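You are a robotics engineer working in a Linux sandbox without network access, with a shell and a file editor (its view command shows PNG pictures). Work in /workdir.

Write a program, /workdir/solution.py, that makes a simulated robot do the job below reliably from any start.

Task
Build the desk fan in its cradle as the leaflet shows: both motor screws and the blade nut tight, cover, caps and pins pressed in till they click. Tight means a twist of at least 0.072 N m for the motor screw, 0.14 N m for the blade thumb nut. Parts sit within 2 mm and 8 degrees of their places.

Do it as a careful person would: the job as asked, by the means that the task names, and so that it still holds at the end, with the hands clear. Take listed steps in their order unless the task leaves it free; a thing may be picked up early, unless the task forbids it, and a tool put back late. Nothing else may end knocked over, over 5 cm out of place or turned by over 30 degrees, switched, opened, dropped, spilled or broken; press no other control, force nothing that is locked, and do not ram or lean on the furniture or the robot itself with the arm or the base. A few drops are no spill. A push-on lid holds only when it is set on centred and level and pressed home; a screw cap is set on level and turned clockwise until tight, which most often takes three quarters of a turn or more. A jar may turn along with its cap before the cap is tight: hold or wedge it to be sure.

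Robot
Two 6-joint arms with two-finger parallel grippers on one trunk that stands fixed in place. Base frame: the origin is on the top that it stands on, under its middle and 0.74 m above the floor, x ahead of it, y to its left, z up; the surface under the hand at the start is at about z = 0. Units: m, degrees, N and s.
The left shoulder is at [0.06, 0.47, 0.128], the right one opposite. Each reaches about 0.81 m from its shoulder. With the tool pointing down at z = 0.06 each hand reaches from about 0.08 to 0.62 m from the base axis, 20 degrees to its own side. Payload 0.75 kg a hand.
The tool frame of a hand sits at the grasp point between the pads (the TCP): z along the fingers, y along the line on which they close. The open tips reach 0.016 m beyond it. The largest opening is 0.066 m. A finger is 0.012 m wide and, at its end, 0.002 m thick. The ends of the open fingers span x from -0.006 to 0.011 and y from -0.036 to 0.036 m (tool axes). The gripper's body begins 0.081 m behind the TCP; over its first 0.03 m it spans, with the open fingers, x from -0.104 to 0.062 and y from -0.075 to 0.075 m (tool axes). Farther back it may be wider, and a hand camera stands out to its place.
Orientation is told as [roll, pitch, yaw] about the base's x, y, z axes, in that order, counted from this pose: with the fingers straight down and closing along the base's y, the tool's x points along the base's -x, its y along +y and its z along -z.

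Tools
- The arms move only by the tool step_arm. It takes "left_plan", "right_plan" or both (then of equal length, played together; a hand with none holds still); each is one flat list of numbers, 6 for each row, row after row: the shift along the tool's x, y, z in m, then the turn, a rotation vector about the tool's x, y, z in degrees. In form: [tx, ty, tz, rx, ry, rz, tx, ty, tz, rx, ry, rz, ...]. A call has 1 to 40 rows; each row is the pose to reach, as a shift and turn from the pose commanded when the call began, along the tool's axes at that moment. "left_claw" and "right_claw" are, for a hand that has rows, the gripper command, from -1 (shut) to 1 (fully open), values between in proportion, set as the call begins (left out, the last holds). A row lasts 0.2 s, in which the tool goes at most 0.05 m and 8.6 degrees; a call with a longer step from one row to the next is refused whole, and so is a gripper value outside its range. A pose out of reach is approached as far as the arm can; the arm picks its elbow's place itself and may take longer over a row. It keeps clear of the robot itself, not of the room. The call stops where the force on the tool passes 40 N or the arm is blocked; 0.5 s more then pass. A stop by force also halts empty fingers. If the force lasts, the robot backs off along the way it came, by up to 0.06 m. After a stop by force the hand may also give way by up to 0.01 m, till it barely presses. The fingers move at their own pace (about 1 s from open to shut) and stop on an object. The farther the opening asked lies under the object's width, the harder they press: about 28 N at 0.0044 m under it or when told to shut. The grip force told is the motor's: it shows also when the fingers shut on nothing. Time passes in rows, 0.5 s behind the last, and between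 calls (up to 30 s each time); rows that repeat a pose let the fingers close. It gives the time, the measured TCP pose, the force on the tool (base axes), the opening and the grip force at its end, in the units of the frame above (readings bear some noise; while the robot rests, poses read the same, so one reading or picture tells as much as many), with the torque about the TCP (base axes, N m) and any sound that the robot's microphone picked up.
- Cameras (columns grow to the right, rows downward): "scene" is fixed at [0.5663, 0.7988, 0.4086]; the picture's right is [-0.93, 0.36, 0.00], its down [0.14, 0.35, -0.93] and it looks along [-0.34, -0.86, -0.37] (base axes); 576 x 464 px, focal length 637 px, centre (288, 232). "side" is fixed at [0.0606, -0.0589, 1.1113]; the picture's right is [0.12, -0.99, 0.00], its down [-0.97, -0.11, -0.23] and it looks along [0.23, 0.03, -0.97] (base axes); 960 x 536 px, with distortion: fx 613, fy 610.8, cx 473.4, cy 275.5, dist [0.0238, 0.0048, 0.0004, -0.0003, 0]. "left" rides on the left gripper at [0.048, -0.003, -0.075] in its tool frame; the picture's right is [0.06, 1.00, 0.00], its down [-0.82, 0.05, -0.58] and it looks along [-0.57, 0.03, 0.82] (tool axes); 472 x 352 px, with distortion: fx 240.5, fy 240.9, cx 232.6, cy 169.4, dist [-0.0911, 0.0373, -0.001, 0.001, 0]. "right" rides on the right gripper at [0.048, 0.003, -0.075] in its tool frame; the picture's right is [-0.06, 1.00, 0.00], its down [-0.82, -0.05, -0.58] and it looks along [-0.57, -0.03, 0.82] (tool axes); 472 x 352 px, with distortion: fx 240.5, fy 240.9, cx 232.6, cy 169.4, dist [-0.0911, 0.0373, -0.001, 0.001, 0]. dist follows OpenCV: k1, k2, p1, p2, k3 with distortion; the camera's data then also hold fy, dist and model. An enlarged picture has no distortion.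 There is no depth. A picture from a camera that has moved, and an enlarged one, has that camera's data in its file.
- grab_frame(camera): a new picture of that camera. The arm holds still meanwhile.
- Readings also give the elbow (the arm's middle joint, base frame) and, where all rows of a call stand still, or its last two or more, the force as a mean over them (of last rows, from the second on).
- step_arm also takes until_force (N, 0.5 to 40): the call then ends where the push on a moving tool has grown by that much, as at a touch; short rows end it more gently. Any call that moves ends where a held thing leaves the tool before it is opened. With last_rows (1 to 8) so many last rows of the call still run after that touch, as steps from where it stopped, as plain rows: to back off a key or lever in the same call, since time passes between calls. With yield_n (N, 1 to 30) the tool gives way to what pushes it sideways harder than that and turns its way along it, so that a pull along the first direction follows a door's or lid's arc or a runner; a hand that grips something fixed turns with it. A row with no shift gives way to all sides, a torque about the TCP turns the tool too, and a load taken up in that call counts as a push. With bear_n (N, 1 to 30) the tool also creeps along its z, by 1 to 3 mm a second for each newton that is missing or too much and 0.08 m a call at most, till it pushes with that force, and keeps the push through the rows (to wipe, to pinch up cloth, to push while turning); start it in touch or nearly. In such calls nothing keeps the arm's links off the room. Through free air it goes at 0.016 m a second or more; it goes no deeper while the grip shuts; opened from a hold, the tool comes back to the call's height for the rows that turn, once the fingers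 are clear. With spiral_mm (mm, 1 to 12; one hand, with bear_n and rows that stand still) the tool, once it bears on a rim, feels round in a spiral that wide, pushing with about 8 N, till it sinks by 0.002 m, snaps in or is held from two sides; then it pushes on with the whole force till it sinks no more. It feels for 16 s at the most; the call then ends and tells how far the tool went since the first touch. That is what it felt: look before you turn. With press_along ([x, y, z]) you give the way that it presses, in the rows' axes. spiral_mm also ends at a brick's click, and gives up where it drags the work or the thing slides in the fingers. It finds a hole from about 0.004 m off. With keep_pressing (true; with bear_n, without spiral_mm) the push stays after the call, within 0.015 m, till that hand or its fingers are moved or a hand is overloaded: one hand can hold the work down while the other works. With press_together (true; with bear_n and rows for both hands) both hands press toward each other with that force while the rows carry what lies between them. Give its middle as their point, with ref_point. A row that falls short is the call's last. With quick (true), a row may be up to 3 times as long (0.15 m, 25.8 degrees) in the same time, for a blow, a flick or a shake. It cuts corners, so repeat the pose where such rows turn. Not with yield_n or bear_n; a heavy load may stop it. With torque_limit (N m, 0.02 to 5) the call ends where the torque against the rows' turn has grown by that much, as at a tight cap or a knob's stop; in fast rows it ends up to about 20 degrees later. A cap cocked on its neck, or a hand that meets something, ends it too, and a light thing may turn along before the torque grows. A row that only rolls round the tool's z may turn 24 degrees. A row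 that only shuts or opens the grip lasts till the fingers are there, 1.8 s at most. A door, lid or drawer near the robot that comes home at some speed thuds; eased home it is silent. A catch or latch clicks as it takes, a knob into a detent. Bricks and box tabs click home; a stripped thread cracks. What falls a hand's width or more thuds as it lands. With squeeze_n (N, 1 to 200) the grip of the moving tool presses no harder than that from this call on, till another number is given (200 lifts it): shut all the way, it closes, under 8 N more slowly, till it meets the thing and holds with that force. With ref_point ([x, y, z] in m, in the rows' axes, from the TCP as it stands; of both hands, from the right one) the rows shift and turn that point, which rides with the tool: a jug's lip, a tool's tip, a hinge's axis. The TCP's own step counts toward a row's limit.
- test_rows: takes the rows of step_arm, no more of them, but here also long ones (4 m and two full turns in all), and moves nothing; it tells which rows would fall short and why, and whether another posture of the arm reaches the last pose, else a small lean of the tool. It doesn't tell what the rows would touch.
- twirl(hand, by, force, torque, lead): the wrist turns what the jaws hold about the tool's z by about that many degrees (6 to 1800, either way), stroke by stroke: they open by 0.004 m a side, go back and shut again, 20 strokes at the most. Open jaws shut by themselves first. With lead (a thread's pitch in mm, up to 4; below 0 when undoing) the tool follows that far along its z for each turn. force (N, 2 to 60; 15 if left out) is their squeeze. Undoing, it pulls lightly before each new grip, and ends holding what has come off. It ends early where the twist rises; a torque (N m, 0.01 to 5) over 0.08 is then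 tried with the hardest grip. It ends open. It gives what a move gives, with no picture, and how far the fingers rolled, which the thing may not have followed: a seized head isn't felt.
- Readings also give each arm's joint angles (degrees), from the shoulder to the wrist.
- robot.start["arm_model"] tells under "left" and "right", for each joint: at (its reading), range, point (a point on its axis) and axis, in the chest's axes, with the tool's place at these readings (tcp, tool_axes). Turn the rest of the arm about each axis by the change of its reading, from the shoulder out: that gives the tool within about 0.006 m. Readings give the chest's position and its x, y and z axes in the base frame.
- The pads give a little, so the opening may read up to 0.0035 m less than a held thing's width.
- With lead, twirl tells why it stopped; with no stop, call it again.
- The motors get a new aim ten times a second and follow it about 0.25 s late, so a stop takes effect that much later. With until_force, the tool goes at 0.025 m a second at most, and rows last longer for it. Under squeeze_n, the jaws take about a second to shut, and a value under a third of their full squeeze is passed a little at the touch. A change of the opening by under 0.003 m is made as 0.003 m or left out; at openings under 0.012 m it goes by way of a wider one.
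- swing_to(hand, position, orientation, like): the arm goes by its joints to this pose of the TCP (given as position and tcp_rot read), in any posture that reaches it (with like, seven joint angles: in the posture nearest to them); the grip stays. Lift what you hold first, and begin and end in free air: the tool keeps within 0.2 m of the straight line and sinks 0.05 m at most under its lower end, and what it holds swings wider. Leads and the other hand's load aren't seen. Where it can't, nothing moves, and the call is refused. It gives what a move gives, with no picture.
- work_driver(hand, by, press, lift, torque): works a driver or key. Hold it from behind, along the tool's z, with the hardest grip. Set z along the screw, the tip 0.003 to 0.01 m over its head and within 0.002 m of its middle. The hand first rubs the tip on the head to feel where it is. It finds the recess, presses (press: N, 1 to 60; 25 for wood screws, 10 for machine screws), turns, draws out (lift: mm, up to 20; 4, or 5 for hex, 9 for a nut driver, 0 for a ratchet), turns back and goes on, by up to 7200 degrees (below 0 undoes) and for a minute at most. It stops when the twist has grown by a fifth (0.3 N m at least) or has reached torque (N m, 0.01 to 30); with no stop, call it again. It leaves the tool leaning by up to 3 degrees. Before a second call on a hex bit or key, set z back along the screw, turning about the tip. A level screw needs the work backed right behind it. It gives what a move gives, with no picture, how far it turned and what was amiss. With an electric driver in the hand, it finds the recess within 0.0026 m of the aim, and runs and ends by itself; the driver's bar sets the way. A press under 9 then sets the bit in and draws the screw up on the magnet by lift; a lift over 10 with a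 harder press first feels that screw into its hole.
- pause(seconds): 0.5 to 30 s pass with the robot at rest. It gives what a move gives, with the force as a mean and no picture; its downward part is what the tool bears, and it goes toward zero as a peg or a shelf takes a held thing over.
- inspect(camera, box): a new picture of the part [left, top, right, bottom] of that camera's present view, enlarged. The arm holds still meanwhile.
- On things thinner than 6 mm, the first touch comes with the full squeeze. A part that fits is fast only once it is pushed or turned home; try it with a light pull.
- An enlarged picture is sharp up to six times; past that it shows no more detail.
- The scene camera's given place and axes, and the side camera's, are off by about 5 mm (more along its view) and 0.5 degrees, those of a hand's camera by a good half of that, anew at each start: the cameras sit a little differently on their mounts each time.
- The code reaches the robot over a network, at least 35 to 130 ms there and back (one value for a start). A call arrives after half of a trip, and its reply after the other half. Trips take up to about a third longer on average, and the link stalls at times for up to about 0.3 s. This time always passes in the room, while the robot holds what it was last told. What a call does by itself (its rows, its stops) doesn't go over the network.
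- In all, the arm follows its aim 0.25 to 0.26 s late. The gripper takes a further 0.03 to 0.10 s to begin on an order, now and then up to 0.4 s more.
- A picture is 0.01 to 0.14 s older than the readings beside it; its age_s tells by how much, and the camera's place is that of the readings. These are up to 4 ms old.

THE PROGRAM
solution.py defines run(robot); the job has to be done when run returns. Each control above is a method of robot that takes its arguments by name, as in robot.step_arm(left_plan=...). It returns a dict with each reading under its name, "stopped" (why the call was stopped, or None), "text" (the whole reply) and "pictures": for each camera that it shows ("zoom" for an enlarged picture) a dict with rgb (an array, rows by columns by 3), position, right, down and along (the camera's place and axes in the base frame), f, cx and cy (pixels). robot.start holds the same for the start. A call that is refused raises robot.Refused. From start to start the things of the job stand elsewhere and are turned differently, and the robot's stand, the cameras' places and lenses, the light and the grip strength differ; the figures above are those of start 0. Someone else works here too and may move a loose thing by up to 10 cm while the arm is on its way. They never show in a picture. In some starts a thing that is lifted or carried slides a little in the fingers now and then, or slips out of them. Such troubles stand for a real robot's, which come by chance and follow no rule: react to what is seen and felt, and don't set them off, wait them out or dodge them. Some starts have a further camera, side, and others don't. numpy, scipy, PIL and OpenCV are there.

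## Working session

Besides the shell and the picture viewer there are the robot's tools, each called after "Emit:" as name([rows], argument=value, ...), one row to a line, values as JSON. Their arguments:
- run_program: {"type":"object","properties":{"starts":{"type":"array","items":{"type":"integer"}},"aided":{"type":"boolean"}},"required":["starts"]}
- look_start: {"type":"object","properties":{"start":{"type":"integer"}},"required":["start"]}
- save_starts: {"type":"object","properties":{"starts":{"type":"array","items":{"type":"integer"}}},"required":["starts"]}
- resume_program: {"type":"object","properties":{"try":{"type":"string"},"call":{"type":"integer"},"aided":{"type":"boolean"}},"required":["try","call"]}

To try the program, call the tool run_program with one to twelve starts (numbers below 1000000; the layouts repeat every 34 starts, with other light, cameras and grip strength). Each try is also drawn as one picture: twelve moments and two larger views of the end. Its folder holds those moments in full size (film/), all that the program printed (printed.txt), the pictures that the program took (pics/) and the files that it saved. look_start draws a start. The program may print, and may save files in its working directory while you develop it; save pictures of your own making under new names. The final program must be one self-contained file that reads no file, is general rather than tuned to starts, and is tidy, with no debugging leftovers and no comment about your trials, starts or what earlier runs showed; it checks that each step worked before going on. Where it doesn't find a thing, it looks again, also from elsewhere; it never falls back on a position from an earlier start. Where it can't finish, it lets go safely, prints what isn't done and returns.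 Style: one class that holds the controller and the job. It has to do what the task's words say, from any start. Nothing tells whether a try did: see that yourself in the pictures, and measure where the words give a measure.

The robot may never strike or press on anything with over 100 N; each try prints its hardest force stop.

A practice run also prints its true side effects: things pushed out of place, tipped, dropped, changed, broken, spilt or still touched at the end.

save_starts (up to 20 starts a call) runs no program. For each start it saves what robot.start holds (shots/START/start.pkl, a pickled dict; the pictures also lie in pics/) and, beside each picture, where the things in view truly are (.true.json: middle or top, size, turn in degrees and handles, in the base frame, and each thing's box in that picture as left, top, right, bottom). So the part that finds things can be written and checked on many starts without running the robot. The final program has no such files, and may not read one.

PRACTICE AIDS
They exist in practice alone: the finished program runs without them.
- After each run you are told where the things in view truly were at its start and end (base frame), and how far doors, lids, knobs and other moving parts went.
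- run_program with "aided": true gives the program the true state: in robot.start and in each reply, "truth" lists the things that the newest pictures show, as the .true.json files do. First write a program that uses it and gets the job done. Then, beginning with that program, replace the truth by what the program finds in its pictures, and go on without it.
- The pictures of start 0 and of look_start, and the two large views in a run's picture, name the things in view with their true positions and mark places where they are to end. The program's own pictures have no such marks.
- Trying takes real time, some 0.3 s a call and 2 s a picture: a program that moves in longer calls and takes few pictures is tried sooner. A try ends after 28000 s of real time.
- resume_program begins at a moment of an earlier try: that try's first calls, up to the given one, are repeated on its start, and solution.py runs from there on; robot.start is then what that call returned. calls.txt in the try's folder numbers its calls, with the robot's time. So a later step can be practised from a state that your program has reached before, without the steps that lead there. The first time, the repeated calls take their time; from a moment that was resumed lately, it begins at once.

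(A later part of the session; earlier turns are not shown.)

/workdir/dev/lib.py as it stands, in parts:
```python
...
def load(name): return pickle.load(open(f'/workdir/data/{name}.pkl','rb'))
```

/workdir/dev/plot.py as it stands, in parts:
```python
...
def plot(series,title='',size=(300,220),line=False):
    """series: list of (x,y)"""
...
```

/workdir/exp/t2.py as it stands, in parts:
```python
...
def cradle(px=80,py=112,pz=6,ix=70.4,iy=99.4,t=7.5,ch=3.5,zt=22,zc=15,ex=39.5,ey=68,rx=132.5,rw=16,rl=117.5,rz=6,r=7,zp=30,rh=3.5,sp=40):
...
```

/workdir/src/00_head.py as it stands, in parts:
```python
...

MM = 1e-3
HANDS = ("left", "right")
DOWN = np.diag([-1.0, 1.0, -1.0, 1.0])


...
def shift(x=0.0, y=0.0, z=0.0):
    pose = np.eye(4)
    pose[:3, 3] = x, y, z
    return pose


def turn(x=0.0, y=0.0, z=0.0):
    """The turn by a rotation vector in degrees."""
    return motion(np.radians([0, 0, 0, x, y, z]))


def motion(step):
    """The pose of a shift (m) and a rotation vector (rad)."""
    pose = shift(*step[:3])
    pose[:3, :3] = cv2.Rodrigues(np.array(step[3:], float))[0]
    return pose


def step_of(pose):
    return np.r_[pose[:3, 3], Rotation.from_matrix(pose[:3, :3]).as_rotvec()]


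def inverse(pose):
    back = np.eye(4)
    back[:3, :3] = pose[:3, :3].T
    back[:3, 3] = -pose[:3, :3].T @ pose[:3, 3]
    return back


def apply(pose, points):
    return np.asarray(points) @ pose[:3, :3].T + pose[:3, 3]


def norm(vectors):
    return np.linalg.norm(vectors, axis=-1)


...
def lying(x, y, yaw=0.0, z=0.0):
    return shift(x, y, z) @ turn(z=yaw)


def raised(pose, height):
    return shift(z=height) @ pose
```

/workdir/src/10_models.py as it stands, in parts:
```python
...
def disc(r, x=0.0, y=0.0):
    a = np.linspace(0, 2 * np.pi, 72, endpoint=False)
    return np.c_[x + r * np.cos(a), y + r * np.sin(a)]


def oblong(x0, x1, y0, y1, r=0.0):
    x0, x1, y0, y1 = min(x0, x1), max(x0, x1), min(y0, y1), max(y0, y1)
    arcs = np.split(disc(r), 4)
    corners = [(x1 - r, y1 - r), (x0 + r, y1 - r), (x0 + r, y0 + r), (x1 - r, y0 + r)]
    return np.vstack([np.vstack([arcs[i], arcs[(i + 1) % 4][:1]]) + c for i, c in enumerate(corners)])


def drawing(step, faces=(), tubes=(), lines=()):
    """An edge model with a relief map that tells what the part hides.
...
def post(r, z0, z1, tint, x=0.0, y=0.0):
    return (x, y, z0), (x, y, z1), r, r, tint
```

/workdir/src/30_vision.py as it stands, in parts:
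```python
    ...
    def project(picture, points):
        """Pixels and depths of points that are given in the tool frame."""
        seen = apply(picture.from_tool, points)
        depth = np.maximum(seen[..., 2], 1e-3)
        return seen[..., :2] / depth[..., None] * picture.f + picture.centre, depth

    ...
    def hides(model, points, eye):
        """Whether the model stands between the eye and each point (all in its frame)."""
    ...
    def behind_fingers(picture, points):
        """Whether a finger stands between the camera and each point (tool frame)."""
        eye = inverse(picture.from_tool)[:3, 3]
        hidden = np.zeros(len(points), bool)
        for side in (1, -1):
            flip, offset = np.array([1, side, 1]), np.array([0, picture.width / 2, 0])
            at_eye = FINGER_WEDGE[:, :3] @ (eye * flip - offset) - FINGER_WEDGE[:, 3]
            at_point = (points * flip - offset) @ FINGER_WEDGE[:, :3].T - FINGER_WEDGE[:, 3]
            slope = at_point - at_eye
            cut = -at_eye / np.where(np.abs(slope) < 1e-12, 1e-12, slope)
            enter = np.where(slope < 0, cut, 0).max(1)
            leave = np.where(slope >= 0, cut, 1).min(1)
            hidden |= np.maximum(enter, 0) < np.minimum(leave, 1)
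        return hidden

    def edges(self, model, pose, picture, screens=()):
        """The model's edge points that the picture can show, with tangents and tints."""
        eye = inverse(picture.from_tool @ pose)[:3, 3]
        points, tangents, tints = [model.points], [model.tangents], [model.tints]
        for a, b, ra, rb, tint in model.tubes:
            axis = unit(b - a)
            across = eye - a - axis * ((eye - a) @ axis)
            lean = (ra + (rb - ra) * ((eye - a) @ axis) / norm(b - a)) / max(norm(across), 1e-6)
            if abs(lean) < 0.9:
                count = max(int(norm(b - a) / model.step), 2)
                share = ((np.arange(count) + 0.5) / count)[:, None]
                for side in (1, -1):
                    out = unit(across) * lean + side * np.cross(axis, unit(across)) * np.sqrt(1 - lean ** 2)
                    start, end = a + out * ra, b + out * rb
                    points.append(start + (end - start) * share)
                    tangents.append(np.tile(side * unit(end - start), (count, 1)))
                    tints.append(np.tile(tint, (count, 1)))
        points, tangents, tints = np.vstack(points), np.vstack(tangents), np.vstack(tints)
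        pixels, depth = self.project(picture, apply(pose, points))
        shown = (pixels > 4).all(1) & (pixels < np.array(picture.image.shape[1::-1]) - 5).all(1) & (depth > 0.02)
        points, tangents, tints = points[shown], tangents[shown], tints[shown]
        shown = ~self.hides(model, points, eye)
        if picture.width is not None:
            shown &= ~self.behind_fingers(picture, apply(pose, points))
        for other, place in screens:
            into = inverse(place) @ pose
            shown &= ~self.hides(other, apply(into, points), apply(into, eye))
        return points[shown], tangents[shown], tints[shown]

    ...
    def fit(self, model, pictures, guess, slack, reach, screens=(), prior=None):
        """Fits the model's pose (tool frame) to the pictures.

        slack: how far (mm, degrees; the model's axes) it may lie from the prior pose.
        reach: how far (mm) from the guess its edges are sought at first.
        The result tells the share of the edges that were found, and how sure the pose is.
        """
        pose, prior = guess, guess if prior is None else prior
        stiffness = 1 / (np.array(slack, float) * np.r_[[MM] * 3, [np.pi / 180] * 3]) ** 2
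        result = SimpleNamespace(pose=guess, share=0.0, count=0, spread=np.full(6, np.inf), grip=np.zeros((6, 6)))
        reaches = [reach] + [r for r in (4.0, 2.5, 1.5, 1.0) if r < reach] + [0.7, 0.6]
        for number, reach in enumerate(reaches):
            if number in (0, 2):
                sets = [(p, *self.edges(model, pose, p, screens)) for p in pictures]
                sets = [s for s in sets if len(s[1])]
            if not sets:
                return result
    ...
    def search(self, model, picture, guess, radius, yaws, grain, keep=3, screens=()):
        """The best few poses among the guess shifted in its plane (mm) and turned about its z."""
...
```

View /workdir/v/a.png

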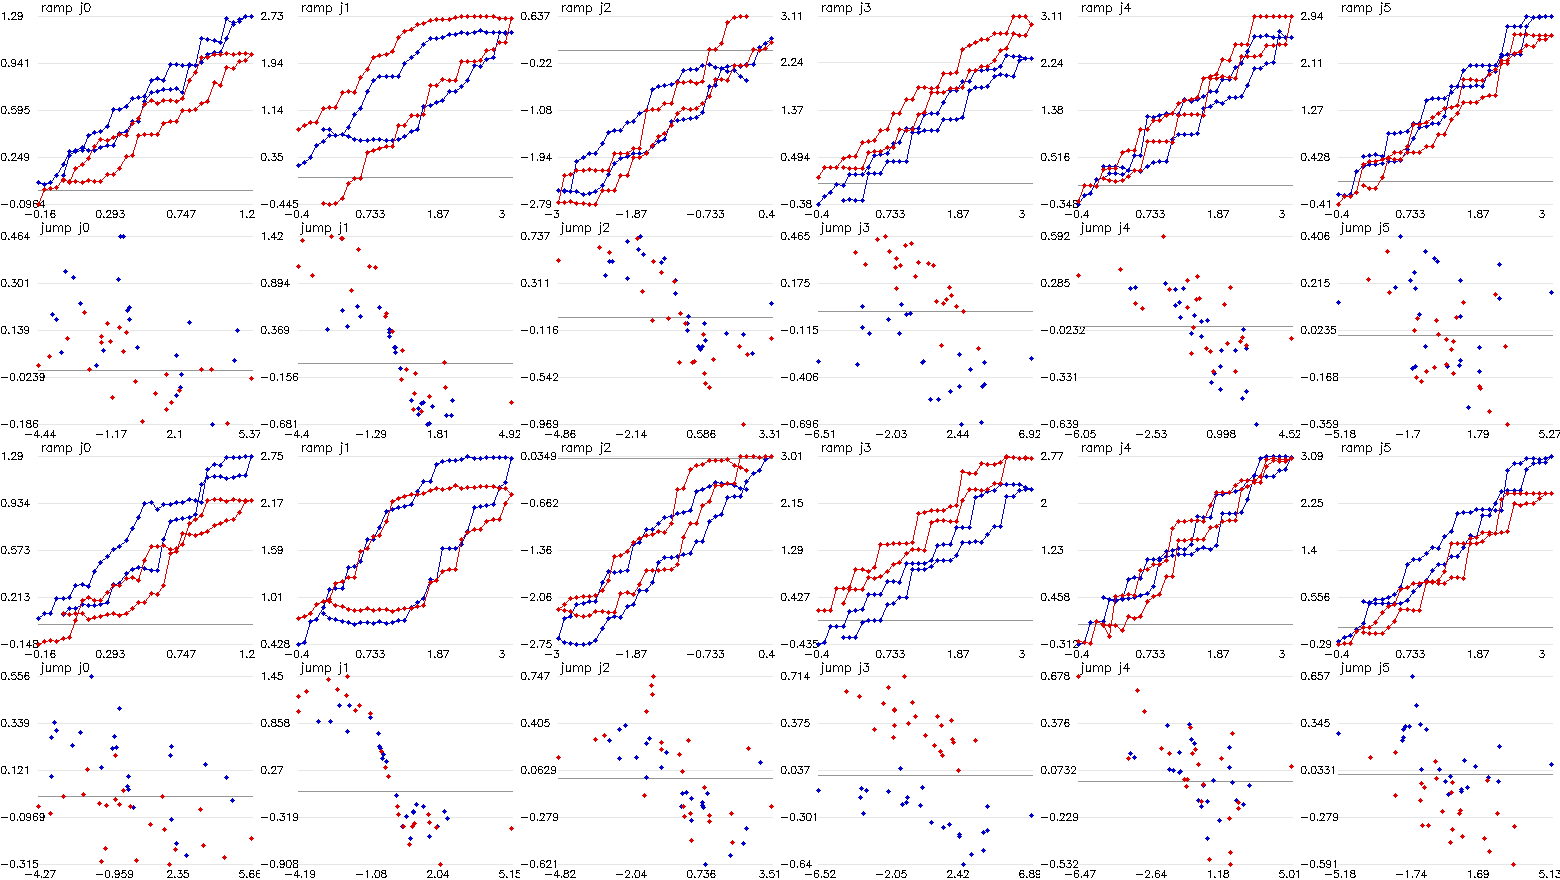

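```bash
cd /workdir
python - <<'E'
s=open('/workdir/src/00_head.py').read()
s=s.replace('''MM = 1e-3
HANDS = ("left", "right")
DOWN = np.diag([-1.0, 1.0, -1.0, 1.0])
''','''MM, DEG = 1e-3, np.pi / 180
UNITS = np.array([MM, MM, MM, DEG, DEG, DEG])
DOWN = np.diag([-1.0, 1.0, -1.0, 1.0])
''')
s=s.replace('''def raised(pose, height):
    return shift(z=height) @ pose
''','''def raised(pose, height):
    return shift(z=height) @ pose


def blend(start, end, share):
    return start @ motion(step_of(inverse(start) @ end) * share)


def hinge(axis, angles):
    poses = np.tile(np.eye(4), np.shape(angles) + (1, 1))
    a, b = (axis + 1) % 3, (axis + 2) % 3
    poses[..., a, a] = poses[..., b, b] = np.cos(angles)
    poses[..., b, a], poses[..., a, b] = np.sin(angles), -np.sin(angles)
    return poses


# -------------------------------------------------------------------- arms
# Joint angles are in radians and count the same way round for both arms.

AXES = (2, 1, 1, 0, 1, 0)
LINKS = (shift(), shift(), shift(0.06, 0, 0.3) @ turn(y=-90), shift(0.3), shift(), shift())
FLANGE = shift(0.1997) @ turn(y=90)
LOWEST = np.radians([-150, -60, 20, -150, 14, -166])
HIGHEST = np.radians([150, 66, 165, 150, 120, 166])


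def chain(base, angles):
    """The frames of the six joints and of the tool, for one or many postures."""
    frames, frame = [], base
    for link, axis, angle in zip(LINKS, AXES, np.moveaxis(np.asarray(angles), -1, 0)):
        frame = frame @ link @ hinge(axis, angle)
        frames.append(frame)
    return np.stack(frames + [frame @ FLANGE], -3)


def jacobian(frames, point):
    axes = frames[np.arange(6), :3, AXES]
    return np.r_[np.cross(axes, point - frames[:6, :3, 3]).T, axes.T]


def posture(base, pose):
    """The joint angles that reach the tool pose, or None."""
    wrist = inverse(base) @ pose @ inverse(FLANGE)
    (x, y, z), upper = wrist[:3, 3], np.hypot(0.06, 0.3)
    cosine = (x * x + y * y + z * z - upper ** 2 - 0.09) / (0.6 * upper)
    if abs(cosine) > 1:
        return None
    bend, crank, waist = np.arccos(cosine), np.arctan2(0.06, 0.3), np.arctan2(y, x)
    lift = np.arctan2(np.hypot(x, y), z) - np.arctan2(0.3 * np.sin(bend), upper + 0.3 * cosine)
    rest = hinge(1, np.pi / 2 - lift - bend) @ hinge(2, -waist) @ wrist
    angles = np.array([waist, lift - crank, bend + crank, np.arctan2(rest[1, 0], -rest[2, 0]),
                       np.arccos(np.clip(rest[0, 0], -1, 1)), np.arctan2(rest[0, 1], rest[0, 2])])
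    return angles if (angles > LOWEST).all() and (angles < HIGHEST).all() else None
''')
open('/workdir/src/00_head.py','w').write(s)
E
cat > src/15_tables.py <<'E'

# A finger as a wedge of half spaces (x, y from the pad outward, z | limit), a little oversize.
FINGER_WEDGE = np.array([[1, 0, 0.39, 0.0158], [-1, 0, 0.39, 0.0100], [0, -1, -0.09, -0.0002],
                         [0, 1, 0.42, 0.0100], [0, 1, 0, 0.028], [1, 0, 0, 0.032], [0, 0, 1, 0.0172]])
# The robot as balls (frame, x, y, z, radius in mm); a finger's y counts from its pad.
BODY = np.array([(1, 0, 0, z, 55) for z in (110, 180, 250, 300)] + [(2, 0, 0, 0, 55)]
                + [(2, x, 0, 0, 40) for x in range(60, 301, 48)] + [(6, 0, 0, z, 42) for z in (-160, -120)]
                + [(6, x, y, -86, 20) for x in (-8, 8) for y in range(-60, 61, 24)]
                + [(6, 51, 0, -74, 19), (6, 35, 0, -100, 22), (6, -55, 0, -135, 32)]
                + [(6, x, y, z, 22) for x, z in ((-98, -113), (-76, -116), (-92, -138)) for y in (-10, 10)], float)
FINGER = np.array([(x * (3.5 + 0.3 * back) + 3, 1 + 0.21 * back, 14.5 - back, 1.8 + 0.21 * back)
                   for back in (0, 4, 9, 15, 23, 33, 46, 62) for x in (-1, 0, 1)])
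# How far (degrees) friction lets each joint trail its aim.
PLAY = np.radians([0.1, 0.65, 0.3, 0.13, 0.15, 0.13])
# How far (mm, degrees) an arm's stand, its joint zeros and its camera may be off.
DOUBT = np.r_[np.array([60, 60, 2, 0.5, 0.5, 1.2]) * UNITS, np.radians([0.01, 0.4, 0.4, 3, 2.5, 2.5]),
              np.array([3, 3, 3.5, 0.25, 0.25, 0.25]) * UNITS]

# The bench round the cradle as blocks: x, y, yaw, half length, half width, corner radius, top (mm).
BENCH = {
    "back wall": [(925, 0, 0, 500, 1500, 0, 2000)],
    "side wall": [(0, -1097, 0, 1500, 500, 0, 2000)],
    "leaflet": [(400, -5, 0, 192 - 32 * i, 225, 0, 54 * (i + 1)) for i in range(5)],
    "spares": [(360, 450, 0, 62, 150, 0, 55)],
    "stand": [(45, 427, 0, 105, 42, 0, 72), (78, 425, 0, 18, 18, 18, 205)],
    "plate": [(0, 0, 0, 79.5, 111.5, 0, 8)],
    "brackets": [(x * a, y * b, 0, dx, dy, 0, 24.2) for a in (1, -1) for b in (1, -1)
                 for x, y, dx, dy in ((74.2, 87.6, 3.5, 19.2), (59, 103.4, 18.6, 3.5))],
    "rack": [(133, 0, 0, 16, 118, 0, 6)] + [(133, y, 0, 7, 7, 7, 38 if y > 50 else 32) for y in range(-100, 101, 40)],
}


class Trouble(Exception):
    """A step didn't work out."""

E
cat > src/20_robot.py <<'E'

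class FanBuilder:
    def __init__(self, robot):
        self.robot, self.reply = robot, robot.start
        self.random = np.random.default_rng(0)
        self.blocks = {name: np.array(blocks, float) for name, blocks in BENCH.items()}
        self.blocks["driver"] = np.array([(-5.5, 424, 0, 23, 23, 4, 228)])
        self.left, self.right = self.arms = [self.new_arm("left", 1), self.new_arm("right", -1)]
        self.note(robot.start)
        self.note_stands()

    def new_arm(self, name, side):
        lens = self.reply["pictures"][name]
        arm = SimpleNamespace(name=name, side=side, stand=shift(0.06, side * 0.47, 0.128), load=None, claw=1.0,
                              signs=np.array([-side, 1, 1, -side, 1, -side]), aim=self.told_pose(name),
                              lag=np.array([PLAY, -PLAY]), way=np.zeros(6, int), errors=np.zeros(18), sights=[],
                              size=np.array(lens["rgb"].shape[1::-1]), lens=lens, lost_aim=False)
        arm.told_mount = inverse(arm.aim) @ self.told_camera(lens)
        arm.base, arm.zeros, arm.mount = self.geometry(arm, arm.errors)
        return arm

    # -------------------------------------------------------------- readings

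    def told_pose(self, name):
        pose = shift(*self.reply[name + "_position"])
        pose[:3, :3] = Rotation.from_euler("xyz", self.reply[name + "_tcp_rot"], degrees=True).as_matrix()
        return pose @ DOWN

    @staticmethod
    def told_camera(shot):
        pose = shift(*shot["position"])
        pose[:3, :3] = Rotation.from_matrix(np.c_[shot["right"], shot["down"], shot["along"]]).as_matrix()
        return pose

    @staticmethod
    def geometry(arm, errors):
        """The shoulder's pose in the cradle's frame, the joint zeros and the camera's mount."""
        return shift(-0.293, 0.02) @ arm.stand @ motion(errors[:6]), errors[6:12], arm.told_mount @ motion(errors[12:])

    def told_angles(self, arm, pose):
        """The read joint angles, sharpened by a read tool pose."""
        angles = np.radians(np.delete(self.reply[arm.name + "_joint angles"], 2)) * arm.signs
        frames = chain(arm.stand, angles)
        miss = np.r_[pose[:3, 3] - frames[6, :3, 3], step_of(pose @ inverse(frames[6]))[3:]]
        weight = np.array([20, 20, 20, 3, 3, 3])
        rows = np.r_[jacobian(frames, pose[:3, 3]) * weight[:, None], np.eye(6)]
        return angles + np.linalg.lstsq(rows, np.r_[miss * weight, np.zeros(6)], rcond=None)[0]

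    def note(self, reply):
        self.reply = reply
        for arm in self.arms:
            arm.read = self.told_angles(arm, self.told_pose(arm.name))
            arm.width = reply[arm.name + "_width"]
        return reply

    def note_stands(self):
        middle = (self.left.base[:2, 3] + self.right.base[:2, 3]) / 2 / MM
        self.blocks["pole"] = np.array([(middle[0] - 60, middle[1], 0, 58, 58, 58, 40),
                                        (middle[0] - 70, middle[1], 0, 40, 30, 10, 2000)])
        for arm in self.arms:
            x, y = arm.base[:2, 3] / MM
            self.blocks[arm.name + " base"] = np.array([(x, y, 0, 104, 104, 90, 25), (x, y, 0, 72, 72, 72, 160),
                                                        (x - 140, y, 0, 60, 50, 0, 90)])

    @staticmethod
    def angles(arm):
        return arm.read + arm.zeros

    def tool(self, arm):
        """Where the tool truly is, in the cradle's frame."""
        return chain(arm.base, self.angles(arm))[6]

    def other(self, arm):
        return self.right if arm is self.left else self.left

    # ------------------------------------------------------------ clearances

    def balls(self, arm, angles, width, load):
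        """Centres (posture, ball) and radii of the arm's body, then its fingers, then its load."""
        fingers = np.vstack([(FINGER * MM + (0, width / 2, 0, 0)) * (1, side, 1, 1) for side in (1, -1)])
        balls = [BODY[:, 1:] * MM, fingers]
        if load is not None:
            balls.append(np.c_[apply(load.pose, load.part.balls[:, :3]), load.part.balls[:, 3]])
        balls = np.vstack(balls)
        owners = np.r_[BODY[:, 0], np.full(len(balls) - len(BODY), 6)].astype(int)
        frames = chain(arm.base, np.atleast_2d(angles))[:, owners]
        return np.einsum("nbij,bj->nbi", frames[..., :3, :3], balls[:, :3]) + frames[..., :3, 3], balls[:, 3]

    def gaps(self, centres, ignore=()):
        """The distance from each point to the nearest block."""
        blocks = np.vstack([blocks for name, blocks in self.blocks.items() if name not in ignore])
        x, y, yaw, length, width, corner, top = (blocks * (MM, MM, DEG, MM, MM, MM, MM)).T
        dx, dy = centres[..., :1] - x, centres[..., 1:2] - y
        u = np.abs(dx * np.cos(yaw) + dy * np.sin(yaw)) - length + corner
        v = np.abs(dy * np.cos(yaw) - dx * np.sin(yaw)) - width + corner
        beside = np.hypot(np.maximum(u, 0), np.maximum(v, 0)) + np.minimum(np.maximum(u, v), 0) - corner
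        above = centres[..., 2:] - top
        inside = np.minimum(np.maximum(beside, above), 0)
        return (np.hypot(np.maximum(beside, 0), np.maximum(above, 0)) + inside).min(-1)

    def clearance(self, arm, angles, width=None, load=None, touching=None, alone=False):
        """For each posture the least gaps of the arm's body and of its fingers with their load.

        touching: the blocks that fingers and load may touch, as they then may the table.
        """
        centres, radii = self.balls(arm, angles, arm.width if width is None else width, load)
        count = len(BODY)
        body = np.minimum(self.gaps(centres[:, :count]), centres[:, :count, 2])
        tips = self.gaps(centres[:, count:], touching or ())
        gaps = np.c_[body, np.minimum(tips, centres[:, count:, 2]) if touching is None else tips] - radii
        hand, upper = slice(11, None), slice(0, 3)
        own = norm(centres[:, hand, None] - centres[:, None, upper]) - radii[hand, None] - radii[upper]
        gaps[:, hand] = np.minimum(gaps[:, hand], own.min(2))
        if not alone:
            mate = self.other(arm)
            others, sizes = self.balls(mate, self.angles(mate), mate.width, mate.load)
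            near = norm(others[0, :, None] - centres[:, 13]).min(1) < 0.5
            if near.any():
                apart = norm(centres[:, :, None] - others[0, near]) - sizes[near] - radii[:, None]
                gaps = np.minimum(gaps, apart.min(2) - 8 * MM)
        gaps[:, 0] = 1
        return gaps[:, :count].min(1), gaps[:, count:].min(1)

    def room(self, arm, angles, **options):
        return np.minimum(*self.clearance(arm, angles, load=arm.load, **options))

    # ---------------------------------------------------------------- moving

    @staticmethod
    def spread_out(arm, corners, stride):
        """Postures along the joint-space path, at most a stride (m, or 3 rad per m) apart."""
        path = [corners[0]]
        for start, end in zip(corners, corners[1:]):
            tools = chain(arm.base, np.linspace(start, end, 9))[:, 6]
            turns = norm(np.diff(tools[:, :3, :3], axis=0).reshape(8, 9)) / np.sqrt(2)
            longest = max(norm(np.diff(tools[:, :3, 3], axis=0)).max(), turns.max() / 3, np.abs(end - start).max() / 32)
            path += list(np.linspace(start, end, int(8 * longest / stride) + 2)[1:])
        return np.array(path)

    def route(self, arm, goal, margin=18 * MM):
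        """The corners of a free joint-space path to the goal."""
        start = self.angles(arm)
        ends = self.room(arm, [start, goal])

        def free(corners):
            path = self.spread_out(arm, corners, 0.02)
            away = [np.abs(path - end).max(1) * 0.08 for end in (start, goal)]
            needed = np.minimum(margin, np.minimum(ends[0] + away[0], ends[1] + away[1]) - 2 * MM)
            return (self.room(arm, path) > needed).all()

        def lifted(angles, height):
            higher = posture(arm.base, raised(chain(arm.base, angles)[6], height))
            return angles - (0, height * 2, 0, 0, 0, 0) if higher is None else higher

        ways = [[]] + [[lifted(start, a), lifted(goal, b)] for a, b in
                       ((0.04, 0.04), (0.1, 0.04), (0.04, 0.1), (0.1, 0.1), (0.18, 0.18))]
        for way in ways:
            if free([start, *way, goal]):
                return [start, *way, goal]
        found = []
        for attempt in range(400):
            first, last = ways[1 + attempt % 5]
            count = 1 + attempt // 5 % 2
            between = np.linspace(first, last, count + 2)[1:-1] + self.random.normal(0, 0.15 + attempt / 800, (count, 6))
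            corners = [start, first, *np.clip(between, LOWEST, HIGHEST), last, goal]
            if self.room(arm, corners[2:-2]).min() > margin and free(corners):
                found.append(corners)
                if len(found) == 4:
                    break
        if not found:
            raise Trouble(f"no free way for the {arm.name} arm")
        return min(found, key=lambda corners: norm(np.diff(corners, axis=0)).sum())

    def drive(self, arm, path, push=0.0, rest=0, learn=True, **options):
        """Runs through the postures, each joint aimed ahead by what friction holds it back."""
        aims, before = [], self.angles(arm)
        for angles in path:
            change = angles - before
            arm.way = np.where(np.abs(change) > 0.08 * DEG, change > 0, arm.way).astype(int)
            aims.append(angles - arm.zeros - arm.lag[arm.way, range(6)])
            before = np.where(np.abs(change) > 0.08 * DEG, angles, before)
        aims[-1] = aims[-1] + push
        poses = [arm.aim]
        for pose in chain(arm.stand, aims + aims[-1:] * rest)[:, 6]:
            step = step_of(inverse(poses[-1]) @ pose)
            count = int(max(norm(step[:3]) / 0.049, norm(step[3:]) / (8.5 * DEG))) + 1
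            poses += [blend(poses[-1], pose, (i + 1) / count) for i in range(count)]
        for first in range(1, len(poses), 40):
            rows = [step_of(inverse(arm.aim) @ pose) / (1, 1, 1, DEG, DEG, DEG) for pose in poses[first:first + 40]]
            if len(rows) > 1 and norm(np.array(rows)[:, 3:]).max() > 175:
                rows = self.unwrapped(rows)
            reply = self.note(self.robot.step_arm(**{arm.name + "_plan": np.ravel(rows).tolist()}, **options))
            arm.aim = poses[first:first + 40][-1]
            if reply["stopped"]:
                for each in self.arms:
                    each.aim = self.told_pose(each.name)
                raise Trouble(reply["stopped"])
        if learn:
            miss = np.clip(self.angles(arm) - path[-1], -1.2 * DEG, 1.2 * DEG)
            arm.lag[arm.way, range(6)] += 0.55 * miss
            arm.lag[1 - arm.way, range(6)] += 0.25 * miss
            middle, play = arm.lag.mean(0), np.clip((arm.lag[0] - arm.lag[1]) / 2, 0.5 * PLAY, 1.6 * PLAY)
            arm.lag = np.array([middle + play, middle - play])

    def travel(self, arm, pose, rest=1):
        """Takes the tool to the pose through free air."""
        goal = pose if np.ndim(pose) == 1 else posture(arm.base, pose)
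        if goal is None:
            raise Trouble(f"out of the {arm.name} arm's reach")
        path = self.spread_out(arm, self.route(arm, goal), 0.04)
        ease = [path[-1] + (path[-2] - path[-1]) * 0.25] if len(path) > 2 else []
        self.drive(arm, [*path[1:-1], *ease, goal], rest=rest)

    def line(self, arm, pose, stride):
        start = self.tool(arm)
        step = step_of(inverse(start) @ pose)
        count = int(max(norm(step[:3]), norm(step[3:]) / 4) / stride) + 1
        path = [posture(arm.base, blend(start, pose, (i + 1) / count)) for i in range(count)]
        if path[-1] is None:
            raise Trouble(f"out of the {arm.name} arm's reach")
        return [angles for angles in path if angles is not None]

    def glide(self, arm, pose, stride=0.012, **options):
        """Takes the tool straight to the pose."""
        self.drive(arm, self.line(arm, pose, stride), **options)

    def settle(self, arm, pose, within=0.5, point=(0, 0, 0), height=1.2, tries=12):
        """Nudges the arm till a point of the tool is that near (mm) to its place, sideways and in height."""
        for _ in range(tries):
            miss = (apply(self.tool(arm), point) - apply(pose, point)) / MM
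            if norm(miss[:2]) < within and abs(miss[2]) < height:
                break
            self.glide(arm, pose, rest=1)
        return norm((apply(self.tool(arm), point) - apply(pose, point))[:2]) / MM

    def set_claw(self, arm, width, **options):
        arm.claw = float(np.clip(width / 0.033 - 1, -1, 1))
        still = {arm.name + "_plan": [0.0] * 6, arm.name + "_claw": arm.claw}
        self.note(self.robot.step_arm(**still, **options))

    def park(self, arm):
        self.travel(arm, np.radians([-arm.side * 50, -18, 112, 0, 80, 0]), rest=0)

E
python - <<'E'
s=open('/workdir/src/20_robot.py').read()
s=s.replace('''        for first in range(1, len(poses), 40):
            rows = [step_of(inverse(arm.aim) @ pose) / (1, 1, 1, DEG, DEG, DEG) for pose in poses[first:first + 40]]
            if len(rows) > 1 and norm(np.array(rows)[:, 3:]).max() > 175:
                rows = self.unwrapped(rows)
            reply = self.note(self.robot.step_arm(**{arm.name + "_plan": np.ravel(rows).tolist()}, **options))
            arm.aim = poses[first:first + 40][-1]
''','''        poses = poses[1:]
        while poses:
            rows = [step_of(inverse(arm.aim) @ pose) / (1, 1, 1, DEG, DEG, DEG) for pose in poses[:40]]
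            rows = list(itertools.takewhile(lambda row: norm(row[3:]) < 165, rows))
            reply = self.note(self.robot.step_arm(**{arm.name + "_plan": np.ravel(rows).tolist()}, **options))
            arm.aim, poses = poses[len(rows) - 1], poses[len(rows):]
''')
open('/workdir/src/20_robot.py','w').write(s)
s=open('/workdir/src/30_vision.py').read()
s=s.replace('picture.from_tool','picture.view').replace('points that are given in the tool frame','points').replace("Fits the model's pose (tool frame) to","Fits the model's pose to")
s=s.replace('''        """Whether a finger stands between the camera and each point (tool frame)."""
        eye = inverse(picture.view)[:3, 3]
        hidden = np.zeros(len(points), bool)
        for side in (1, -1):
            flip, offset = np.array([1, side, 1]), np.array([0, picture.width / 2, 0])
            at_eye = FINGER_WEDGE[:, :3] @ (eye * flip - offset) - FINGER_WEDGE[:, 3]
            at_point = (points * flip - offset) @ FINGER_WEDGE[:, :3].T - FINGER_WEDGE[:, 3]
''','''        """Whether a finger stands between the camera and each point."""
        both = np.vstack([inverse(picture.view)[:3, 3], points])
        hidden = np.zeros(len(points), bool)
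        for (tool, width), side in itertools.product(picture.hands, (1, -1)):
            local = apply(inverse(tool), both) * (1, side, 1) - (0, width / 2, 0)
            outside = local @ FINGER_WEDGE[:, :3].T - FINGER_WEDGE[:, 3]
            at_eye, at_point = outside[0], outside[1:]
''')
s=s.replace('''        shown = ~self.hides(model, points, eye)
        if picture.width is not None:
            shown &= ~self.behind_fingers(picture, apply(pose, points))
''','''        shown = ~self.hides(model, points, eye) & ~self.behind_fingers(picture, apply(pose, points))
''').replace("np.r_[[MM] * 3, [np.pi / 180] * 3]","UNITS")
open('/workdir/src/30_vision.py','w').write(s)
s=open('/workdir/src/15_tables.py').read()
s=s.replace("[0, 1, 0, 0.028], [1, 0, 0, 0.032], [0, 0, 1, 0.0172]])","[0, 1, 0, 0.028], [1, 0, 0, 0.032], [0, 0, 1, 0.0172],\n                         [0, 0, -1, 0.09]])")
open('/workdir/src/15_tables.py','w').write(s)
E
cat > src/12_parts.py <<'E'

def cradle_drawing():
    faces, tubes, lines = [(8, LIGHT, oblong(-79.5, 79.5, -111.5, 111.5)), (5.8, LIGHT, oblong(116.9, 149.2, -118, 118))], [], []
    for a, b in itertools.product((1, -1), repeat=2):
        bracket = np.array([(77.65, 68.4), (77.65, 106.8), (40.4, 106.8), (40.4, 99.95), (70.8, 99.95), (70.8, 68.4)]) * (a, b)
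        faces += [(8, DARK, bracket[::a * b]), (17, None, bracket)]
        lines.append((DARK, *np.c_[bracket[:3], [24.2] * 3][::a * b]))
    for y in range(-100, 101, 40):
        faces += [(30, None, disc(6.8, 133.05, y)), (5.8, DARK, disc(6.8, 133.05, y))]
        tubes.append(post(6.8, 5.8, 30, DARK, 133.05, y))
    return drawing(2.5, faces, tubes, lines)


CRADLE = cradle_drawing()

E
cat > src/40_look.py <<'E'

    # --------------------------------------------------------------- looking

    def picture(self, arm, points=None, margin=6.0, most=5.0):
        """An undistorted picture from a hand's camera, enlarged to the points with a margin (mm)."""
        size, lens = arm.size, arm.lens
        low, high = np.zeros(2), size
        if points is not None:
            seen = apply(inverse(self.tool(arm) @ arm.mount), points)
            depth = np.maximum(seen[:, 2:], 0.02)
            rays = np.clip(np.vstack([(seen[:, :2] + way * margin * MM) / depth for way in (1, -1)]), -1.2, 1.2)
            square = (rays ** 2).sum(1, keepdims=True)
            pixels = rays * (1 + lens["dist"][0] * square + lens["dist"][1] * square ** 2) * lens["f"]
            pixels = np.clip(pixels + (lens["cx"], lens["cy"]), 0, size)
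            span = size * np.clip((np.ptp(pixels, axis=0) / size).max(), 1 / most, 1)
            low = np.clip((pixels.min(0) + pixels.max(0) - span) / 2, 0, size - span)
            high = low + span
        return self.snap(arm, low, high)

    def snap(self, arm, low, high):
        shot = self.robot.inspect(camera=arm.name, box=np.r_[low, high].tolist())["pictures"]["zoom"]
        read = self.told_angles(arm, self.told_camera(shot) @ inverse(arm.told_mount))
        tool, mate = chain(arm.base, read + arm.zeros)[6], self.other(arm)
        image = shot["rgb"].astype(np.float32)
        return SimpleNamespace(image=cv2.GaussianBlur(image, (0, 0), 0.7), f=shot["f"], read=read, tool=tool,
                               centre=np.array([shot["cx"], shot["cy"]]) - 0.5, view=inverse(tool @ arm.mount),
                               hands=[(tool, arm.width), (self.tool(mate), mate.width)])

    def eye_pose(self, arm, target, distance, roll=0.0, slant=(0.0, 0.0), up=0.25):
        """The tool pose from which the camera sees the target, above the fingers, from that far.

        slant: the line of sight's lean (degrees) outward from the shoulder and to the left of that.
        roll: the camera's turn about that line; at 0 the fingers are on the shoulder's side.
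        """
        out = np.degrees(np.arctan2(*(np.array(target) - arm.base[:3, 3])[1::-1]))
        sight = shift(*target) @ turn(z=out) @ turn(slant[1], -slant[0]) @ turn(z=roll - 90) @ turn(x=180)
        return sight @ shift(z=-distance) @ turn(x=-np.degrees(np.arctan(up))) @ inverse(arm.mount)

    # ----------------------------------------------------------- calibration

    def recalibrate(self, arm):
        """Fits the arm's errors to all its sights of the cradle."""
        reads = np.array([sight.read for sight in arm.sights])

        def misses(errors):
            base, zeros, mount = self.geometry(arm, errors)
            cameras = chain(base, reads + zeros)[:, 6] @ mount
            return np.array([sight.scale @ step_of(camera @ sight.cradle) for sight, camera in zip(arm.sights, cameras)])

        for number in range(6):
            miss = misses(arm.errors)
            trust = 1 / np.sqrt(1 + (miss ** 2).sum(1, keepdims=True) / (15 if number > 2 else np.inf))
            slopes = np.array([((misses(arm.errors + step) - miss) * trust).ravel() for step in np.eye(18) * 1e-6]).T / 1e-6
            rows = np.r_[slopes, np.diag(1 / DOUBT)]
            arm.errors = arm.errors - np.linalg.lstsq(rows, np.r_[(miss * trust).ravel(), arm.errors / DOUBT], rcond=None)[0]
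        arm.base, arm.zeros, arm.mount = self.geometry(arm, arm.errors)
        self.note_stands()
        return (misses(arm.errors) ** 2).sum(1)

    def sight_cradle(self, arm):
        """Finds the cradle in a new picture and adds that to the arm's sights."""
        count = len(arm.sights)
        picture = self.picture(arm) if count < 2 else self.picture(arm, CRADLE.points, 25 if count < 4 else 8)
        tries = [(12, 2, (0,))] * (count > 3) + [(40, 3, (-4, 0, 4))] * (count > 0) + [(110, 4.5, range(-8, 9, 4))]
        for radius, grain, yaws in tries:
            fits = []
            for guess in self.search(CRADLE, picture, shift(), radius, yaws, grain):
                for lean in [(0, 0)] + [(4, 0), (-4, 0), (0, 4), (0, -4)] * (radius > 20):
                    rough = self.fit(CRADLE, [picture], guess @ turn(*lean), (20, 20, 20, 5, 5, 5), 3 * grain)
                    fits.append(self.fit(CRADLE, [picture], rough.pose, (20, 20, 20, 5, 5, 5), 3))
            best = max(fits, key=lambda fit: fit.count, default=None)
            if best and best.share > 0.62 and best.count > 200:
                noise = 2 * np.linalg.inv(best.grip) + np.diag(np.array([0.25, 0.25, 0.25, 0.06, 0.06, 0.06]) * UNITS) ** 2
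                arm.sights.append(SimpleNamespace(read=picture.read, cradle=picture.view @ best.pose,
                                                  scale=np.linalg.inv(np.linalg.cholesky(noise))))
                return self.recalibrate(arm)

    def calibrate(self, arm):
        """Looks at the cradle from many sides to learn where the arm and its camera truly are."""
        views = [(0.36, 0, (10, 0)), (0.34, 60, (15, 0)), (0.34, -60, (15, 0)), (0.3, 0, (-5, 15)), (0.3, 180, (15, 0)),
                 (0.27, 110, (30, -15)), (0.27, -110, (30, 15)), (0.3, 0, (30, -20)), (0.25, 90, (0, 10)),
                 (0.25, -90, (0, -10)), (0.24, 150, (-5, -12)), (0.24, -150, (35, 12)), (0.26, 30, (20, 25)),
                 (0.26, -30, (-5, -22)), (0.3, 75, (35, 0)), (0.3, -75, (5, 20)), (0.33, 20, (0, 0))]
        for distance, roll, slant in views:
            for _ in range(40):
                goal = posture(arm.base, self.eye_pose(arm, (0.015, 0, 0), distance, roll, slant, 0.3))
                if goal is not None and self.room(arm, goal) > 0.03 and chain(arm.base, goal)[6, 2, 3] > 0.11:
                    self.travel(arm, goal, rest=2)
                    misses = self.sight_cradle(arm)
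                    if misses is not None and (misses < 25).sum() >= 12:
                        return
                    break
                distance, roll = distance + self.random.normal(0.002, 0.01), roll + self.random.normal(0, 8)
                slant = slant + self.random.normal((1, 0), 3)
        if len(arm.sights) < 6:
            raise Trouble("the cradle wasn't found")

E
cat > dev/run.py <<'E'
"""development runner: builds the program from src/, logs, checkpoints"""
import sys,os,glob,pickle,traceback,time
sys.path.insert(0,'/workdir/dev')
SRC=''.join(open(f).read() for f in sorted(glob.glob('/workdir/src/*.py')))
open('fan_built.py','w').write(SRC) if os.getcwd().startswith('/workdir/runs') else None
import linecache; linecache.cache['fan']=(len(SRC),None,SRC.splitlines(True),'fan')
exec(compile(SRC,'fan','exec'),globals())
np.set_printoptions(precision=2,suppress=True,linewidth=160)
RUN=os.path.basename(os.getcwd()); START=int(RUN.split('start')[-1].split('_')[0]) if 'start' in RUN else None
LOG=open('log.txt','w',buffering=1) if START is not None else sys.stdout
T0=time.time()
class Spy:
    def __init__(s,robot): s.r=robot; s.n=0; s.start=robot.start; s.Refused=robot.Refused; s.clock=robot.start.get('clock',0); s.truth=robot.start.get('truth')
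    def __getattr__(s,k):
        f=getattr(s.r,k)
        def g(**a):
            out=f(**a); s.n+=1; s.clock=out.get('clock',s.clock)
            if out.get('truth') is not None: s.truth=out['truth']
            if out.get('stopped'): log('STOPPED',k,out['stopped'])
            for l in out.get('text','').split('\n'):
                if 'sound' in l or 'heard' in l or 'short' in l: log('TEXT',l)
            return out
        return g
SPY=None
def log(*a): print(f'[{SPY.n if SPY else 0} {SPY.clock if SPY else 0:.0f}s {time.time()-T0:.0f}r]',*a,file=LOG)
def checkpoint(b,name):
    b.note(b.robot.pause(seconds=.5))
    d={k:v for k,v in b.__dict__.items() if k!='robot'}
    pickle.dump((SPY.n,d),open(f'/workdir/ck/{START}_{name}.pkl','wb')); log('CHECKPOINT',name,SPY.n); print('ck',name,RUN,SPY.n)
def begin(robot,name=None):
    global SPY
    SPY=Spy(robot)
    if name is None: return FanBuilder(SPY)
    b=FanBuilder.__new__(FanBuilder); SPY.n,d=pickle.load(open(f'/workdir/ck/{START}_{name}.pkl','rb')); b.__dict__.update(d); b.robot=SPY; b.note(robot.start); return b
def guarded(fn):
    def run(robot):
        try: fn(robot)
        except Exception:
            t=traceback.format_exc(); log(t); print('\n'.join(l for l in t.split('\n') if not set(l)<=set(' ^~'))[-700:])
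    return run
E
mkdir -p ck; cat > solution.py <<'E'
import sys; sys.path.insert(0,'/workdir/dev')
from run import *
@guarded
def run(robot):
    b=begin(robot); old=FanBuilder.sight_cradle
    def sc(s,arm):
        m=old(s,arm); log(arm.name,None if m is None else np.round(m).astype(int),np.degrees(b.angles(arm)).round(),arm.errors[:3]*1000); return m
    FanBuilder.sight_cradle=sc
    b.park(b.right); b.calibrate(b.left); b.park(b.left); b.calibrate(b.right); b.park(b.right)
    for a in b.arms: log(a.errors/np.r_[UNITS,[DEG]*6,UNITS])
    checkpoint(b,'cal')
    for a in b.arms:
        for k in range(6):
            X=lying(*b.random.uniform(-.05,.05,2),b.random.uniform(-90,90)-60*a.side,.11)@DOWN
            if posture(a.base,X) is None: continue
            b.travel(a,raised(X,.02)); n=b.robot.n; b.glide(a,X,rest=1); e0=(b.tool(a)-X)[:3,3]*1000; e=b.settle(a,X); n=b.robot.n-n
            X=raised(X,-.005); b.glide(a,X,stride=.003); log(a.name,e0,n,round(e,2),(b.tool(a)-X)[:3,3]*1000)
        log(np.degrees(a.lag)); b.park(a)
E
```

```text
(no output)
```

Emit:
run_program(starts=[0,17])

```text
start 0: the program ran to its end; ended at 219 s after 82 calls; force stops 0; side effects: none; picture: runs/012_start0/film.png
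truly, at the start (base frame, m): desk fan housing middle [0.263, 0.192, 0.024], turned 101.0 degrees; eared motor middle [0.438, 0.16, 0.023], turned -11.0 degrees; fan rotor middle [0.535, -0.416, 0.005], turned 44.0 degrees; battery pack middle [0.534, 0.258, 0.009], turned 134.0 degrees; speed board middle [0.357, -0.207, 0.014], turned 14.0 degrees; front guard middle [0.134, -0.222, 0.014], turned 123.0 degrees; motor screw middle [0.45, 0.055, 0.03], turned 0.0 degrees; motor screw middle [0.45, 0.015, 0.03], turned 0.0 degrees; push pin middle [0.408, -0.069, 0.005], turned 146.0 degrees; push pin middle [0.311, -0.096, 0.013], turned -54.0 degrees; push pin middle [0.332, -0.003, 0.013], turned 149.0 degrees; push pin middle [0.439, -0.101, 0.011], turned -13.0 degrees; blade thumb nut middle [0.415, 0.104, 0.007], turned -22.0 degrees; battery cover middle [0.307, -0.406, 0.01], turned 6.0 degrees; speed wheel cap middle [0.199, -0.36, 0.007], turned 158.0 degrees; hub cap middle [0.194, -0.486, 0.005], turned 43.0 degrees
truly, at the end (base frame, m): desk fan housing middle [0.263, 0.192, 0.024], turned 101.0 degrees; eared motor middle [0.438, 0.16, 0.023], turned -11.0 degrees; fan rotor middle [0.535, -0.416, 0.005], turned 44.0 degrees; battery pack middle [0.534, 0.258, 0.009], turned 134.0 degrees; speed board middle [0.357, -0.207, 0.014], turned 14.0 degrees; front guard middle [0.134, -0.222, 0.014], turned 123.0 degrees; motor screw middle [0.45, 0.055, 0.03], turned 0.0 degrees; motor screw middle [0.45, 0.015, 0.03], turned 0.0 degrees; push pin middle [0.408, -0.069, 0.005], turned 146.0 degrees; push pin middle [0.311, -0.096, 0.013], turned -54.0 degrees; push pin middle [0.332, -0.003, 0.013], turned 149.0 degrees; push pin middle [0.439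, -0.101, 0.011], turned -13.0 degrees; blade thumb nut middle [0.415, 0.104, 0.007], turned -22.0 degrees; battery cover middle [0.307, -0.406, 0.01], turned 6.0 degrees; speed wheel cap middle [0.199, -0.36, 0.007], turned 158.0 degrees; hub cap middle [0.194, -0.486, 0.005], turned 43.0 degrees
ck cal 012_start0 70
Traceback (most recent call last):
  File "/workdir/dev/run.py", line 37, in run
    try: fn(robot)
  File "solution.py", line 16, in run
    b.travel(a,raised(X,.02)); n=b.robot.n; b.glide(a,X,rest=1); e0=(b.tool(a)-X)[:3,3]*1000; e=b.settle(a,X); n=b.robot.n-n
  File "fan", line 451, in travel
    raise Trouble(f"out of the {arm.name} arm's reach")
run.Trouble: out of the left arm's reach

start 17: the program ran to its end; ended at 225 s after 103 calls; force stops 0; side effects: none; picture: runs/012_start17/film.png
truly, at the start (base frame, m): desk fan housing middle [0.141, 0.282, 0.024], turned 89.0 degrees; eared motor middle [0.3, 0.265, 0.023], turned -19.0 degrees; fan rotor middle [0.481, -0.343, 0.005], turned -87.0 degrees; battery pack middle [0.096, 0.079, 0.009], turned 45.0 degrees; speed board middle [0.42, -0.197, 0.014], turned -53.0 degrees; front guard middle [0.267, -0.215, 0.014], turned 0.0 degrees; motor screw middle [0.4, 0.105, 0.03], turned 0.0 degrees; motor screw middle [0.4, 0.065, 0.03], turned 0.0 degrees; push pin middle [0.195, -0.118, 0.005], turned -110.0 degrees; push pin middle [0.487, -0.252, 0.005], turned -102.0 degrees; push pin middle [0.385, -0.368, 0.005], turned 157.0 degrees; push pin middle [0.357, -0.318, 0.005], turned 125.0 degrees; blade thumb nut middle [0.503, 0.342, 0.007], turned 175.0 degrees; battery cover middle [0.29, -0.439, 0.01], turned 86.0 degrees; speed wheel cap middle [0.207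, -0.368, 0.007], turned 17.0 degrees; hub cap middle [0.074, -0.336, 0.005], turned 171.0 degrees
truly, at the end (base frame, m): desk fan housing middle [0.141, 0.282, 0.024], turned 89.0 degrees; eared motor middle [0.3, 0.265, 0.023], turned -19.0 degrees; fan rotor middle [0.481, -0.343, 0.005], turned -87.0 degrees; battery pack middle [0.096, 0.079, 0.009], turned 45.0 degrees; speed board middle [0.42, -0.197, 0.014], turned -53.0 degrees; front guard middle [0.267, -0.215, 0.014], turned 0.0 degrees; motor screw middle [0.4, 0.105, 0.03], turned 0.0 degrees; motor screw middle [0.4, 0.065, 0.03], turned 0.0 degrees; push pin middle [0.195, -0.118, 0.005], turned -110.0 degrees; push pin middle [0.487, -0.252, 0.005], turned -102.0 degrees; push pin middle [0.385, -0.368, 0.005], turned 157.0 degrees; push pin middle [0.357, -0.318, 0.005], turned 125.0 degrees; blade thumb nut middle [0.503, 0.342, 0.007], turned 175.0 degrees; battery cover middle [0.29, -0.439, 0.01], turned 86.0 degrees; speed wheel cap middle [0.207, -0.368, 0.007], turned 17.0 degrees; hub cap middle [0.074, -0.336, 0.005], turned 171.0 degrees
ck cal 012_start17 63
Traceback (most recent call last):
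  File "/workdir/dev/run.py", line 37, in run
    try: fn(robot)
  File "solution.py", line 16, in run
    b.travel(a,raised(X,.02)); n=b.robot.n; b.glide(a,X,rest=1); e0=(b.tool(a)-X)[:3,3]*1000; e=b.settle(a,X); n=b.robot.n-n
  File "fan", line 451, in travel
    raise Trouble(f"out of the {arm.name} arm's reach")
run.Trouble: out of the right arm's reach
```

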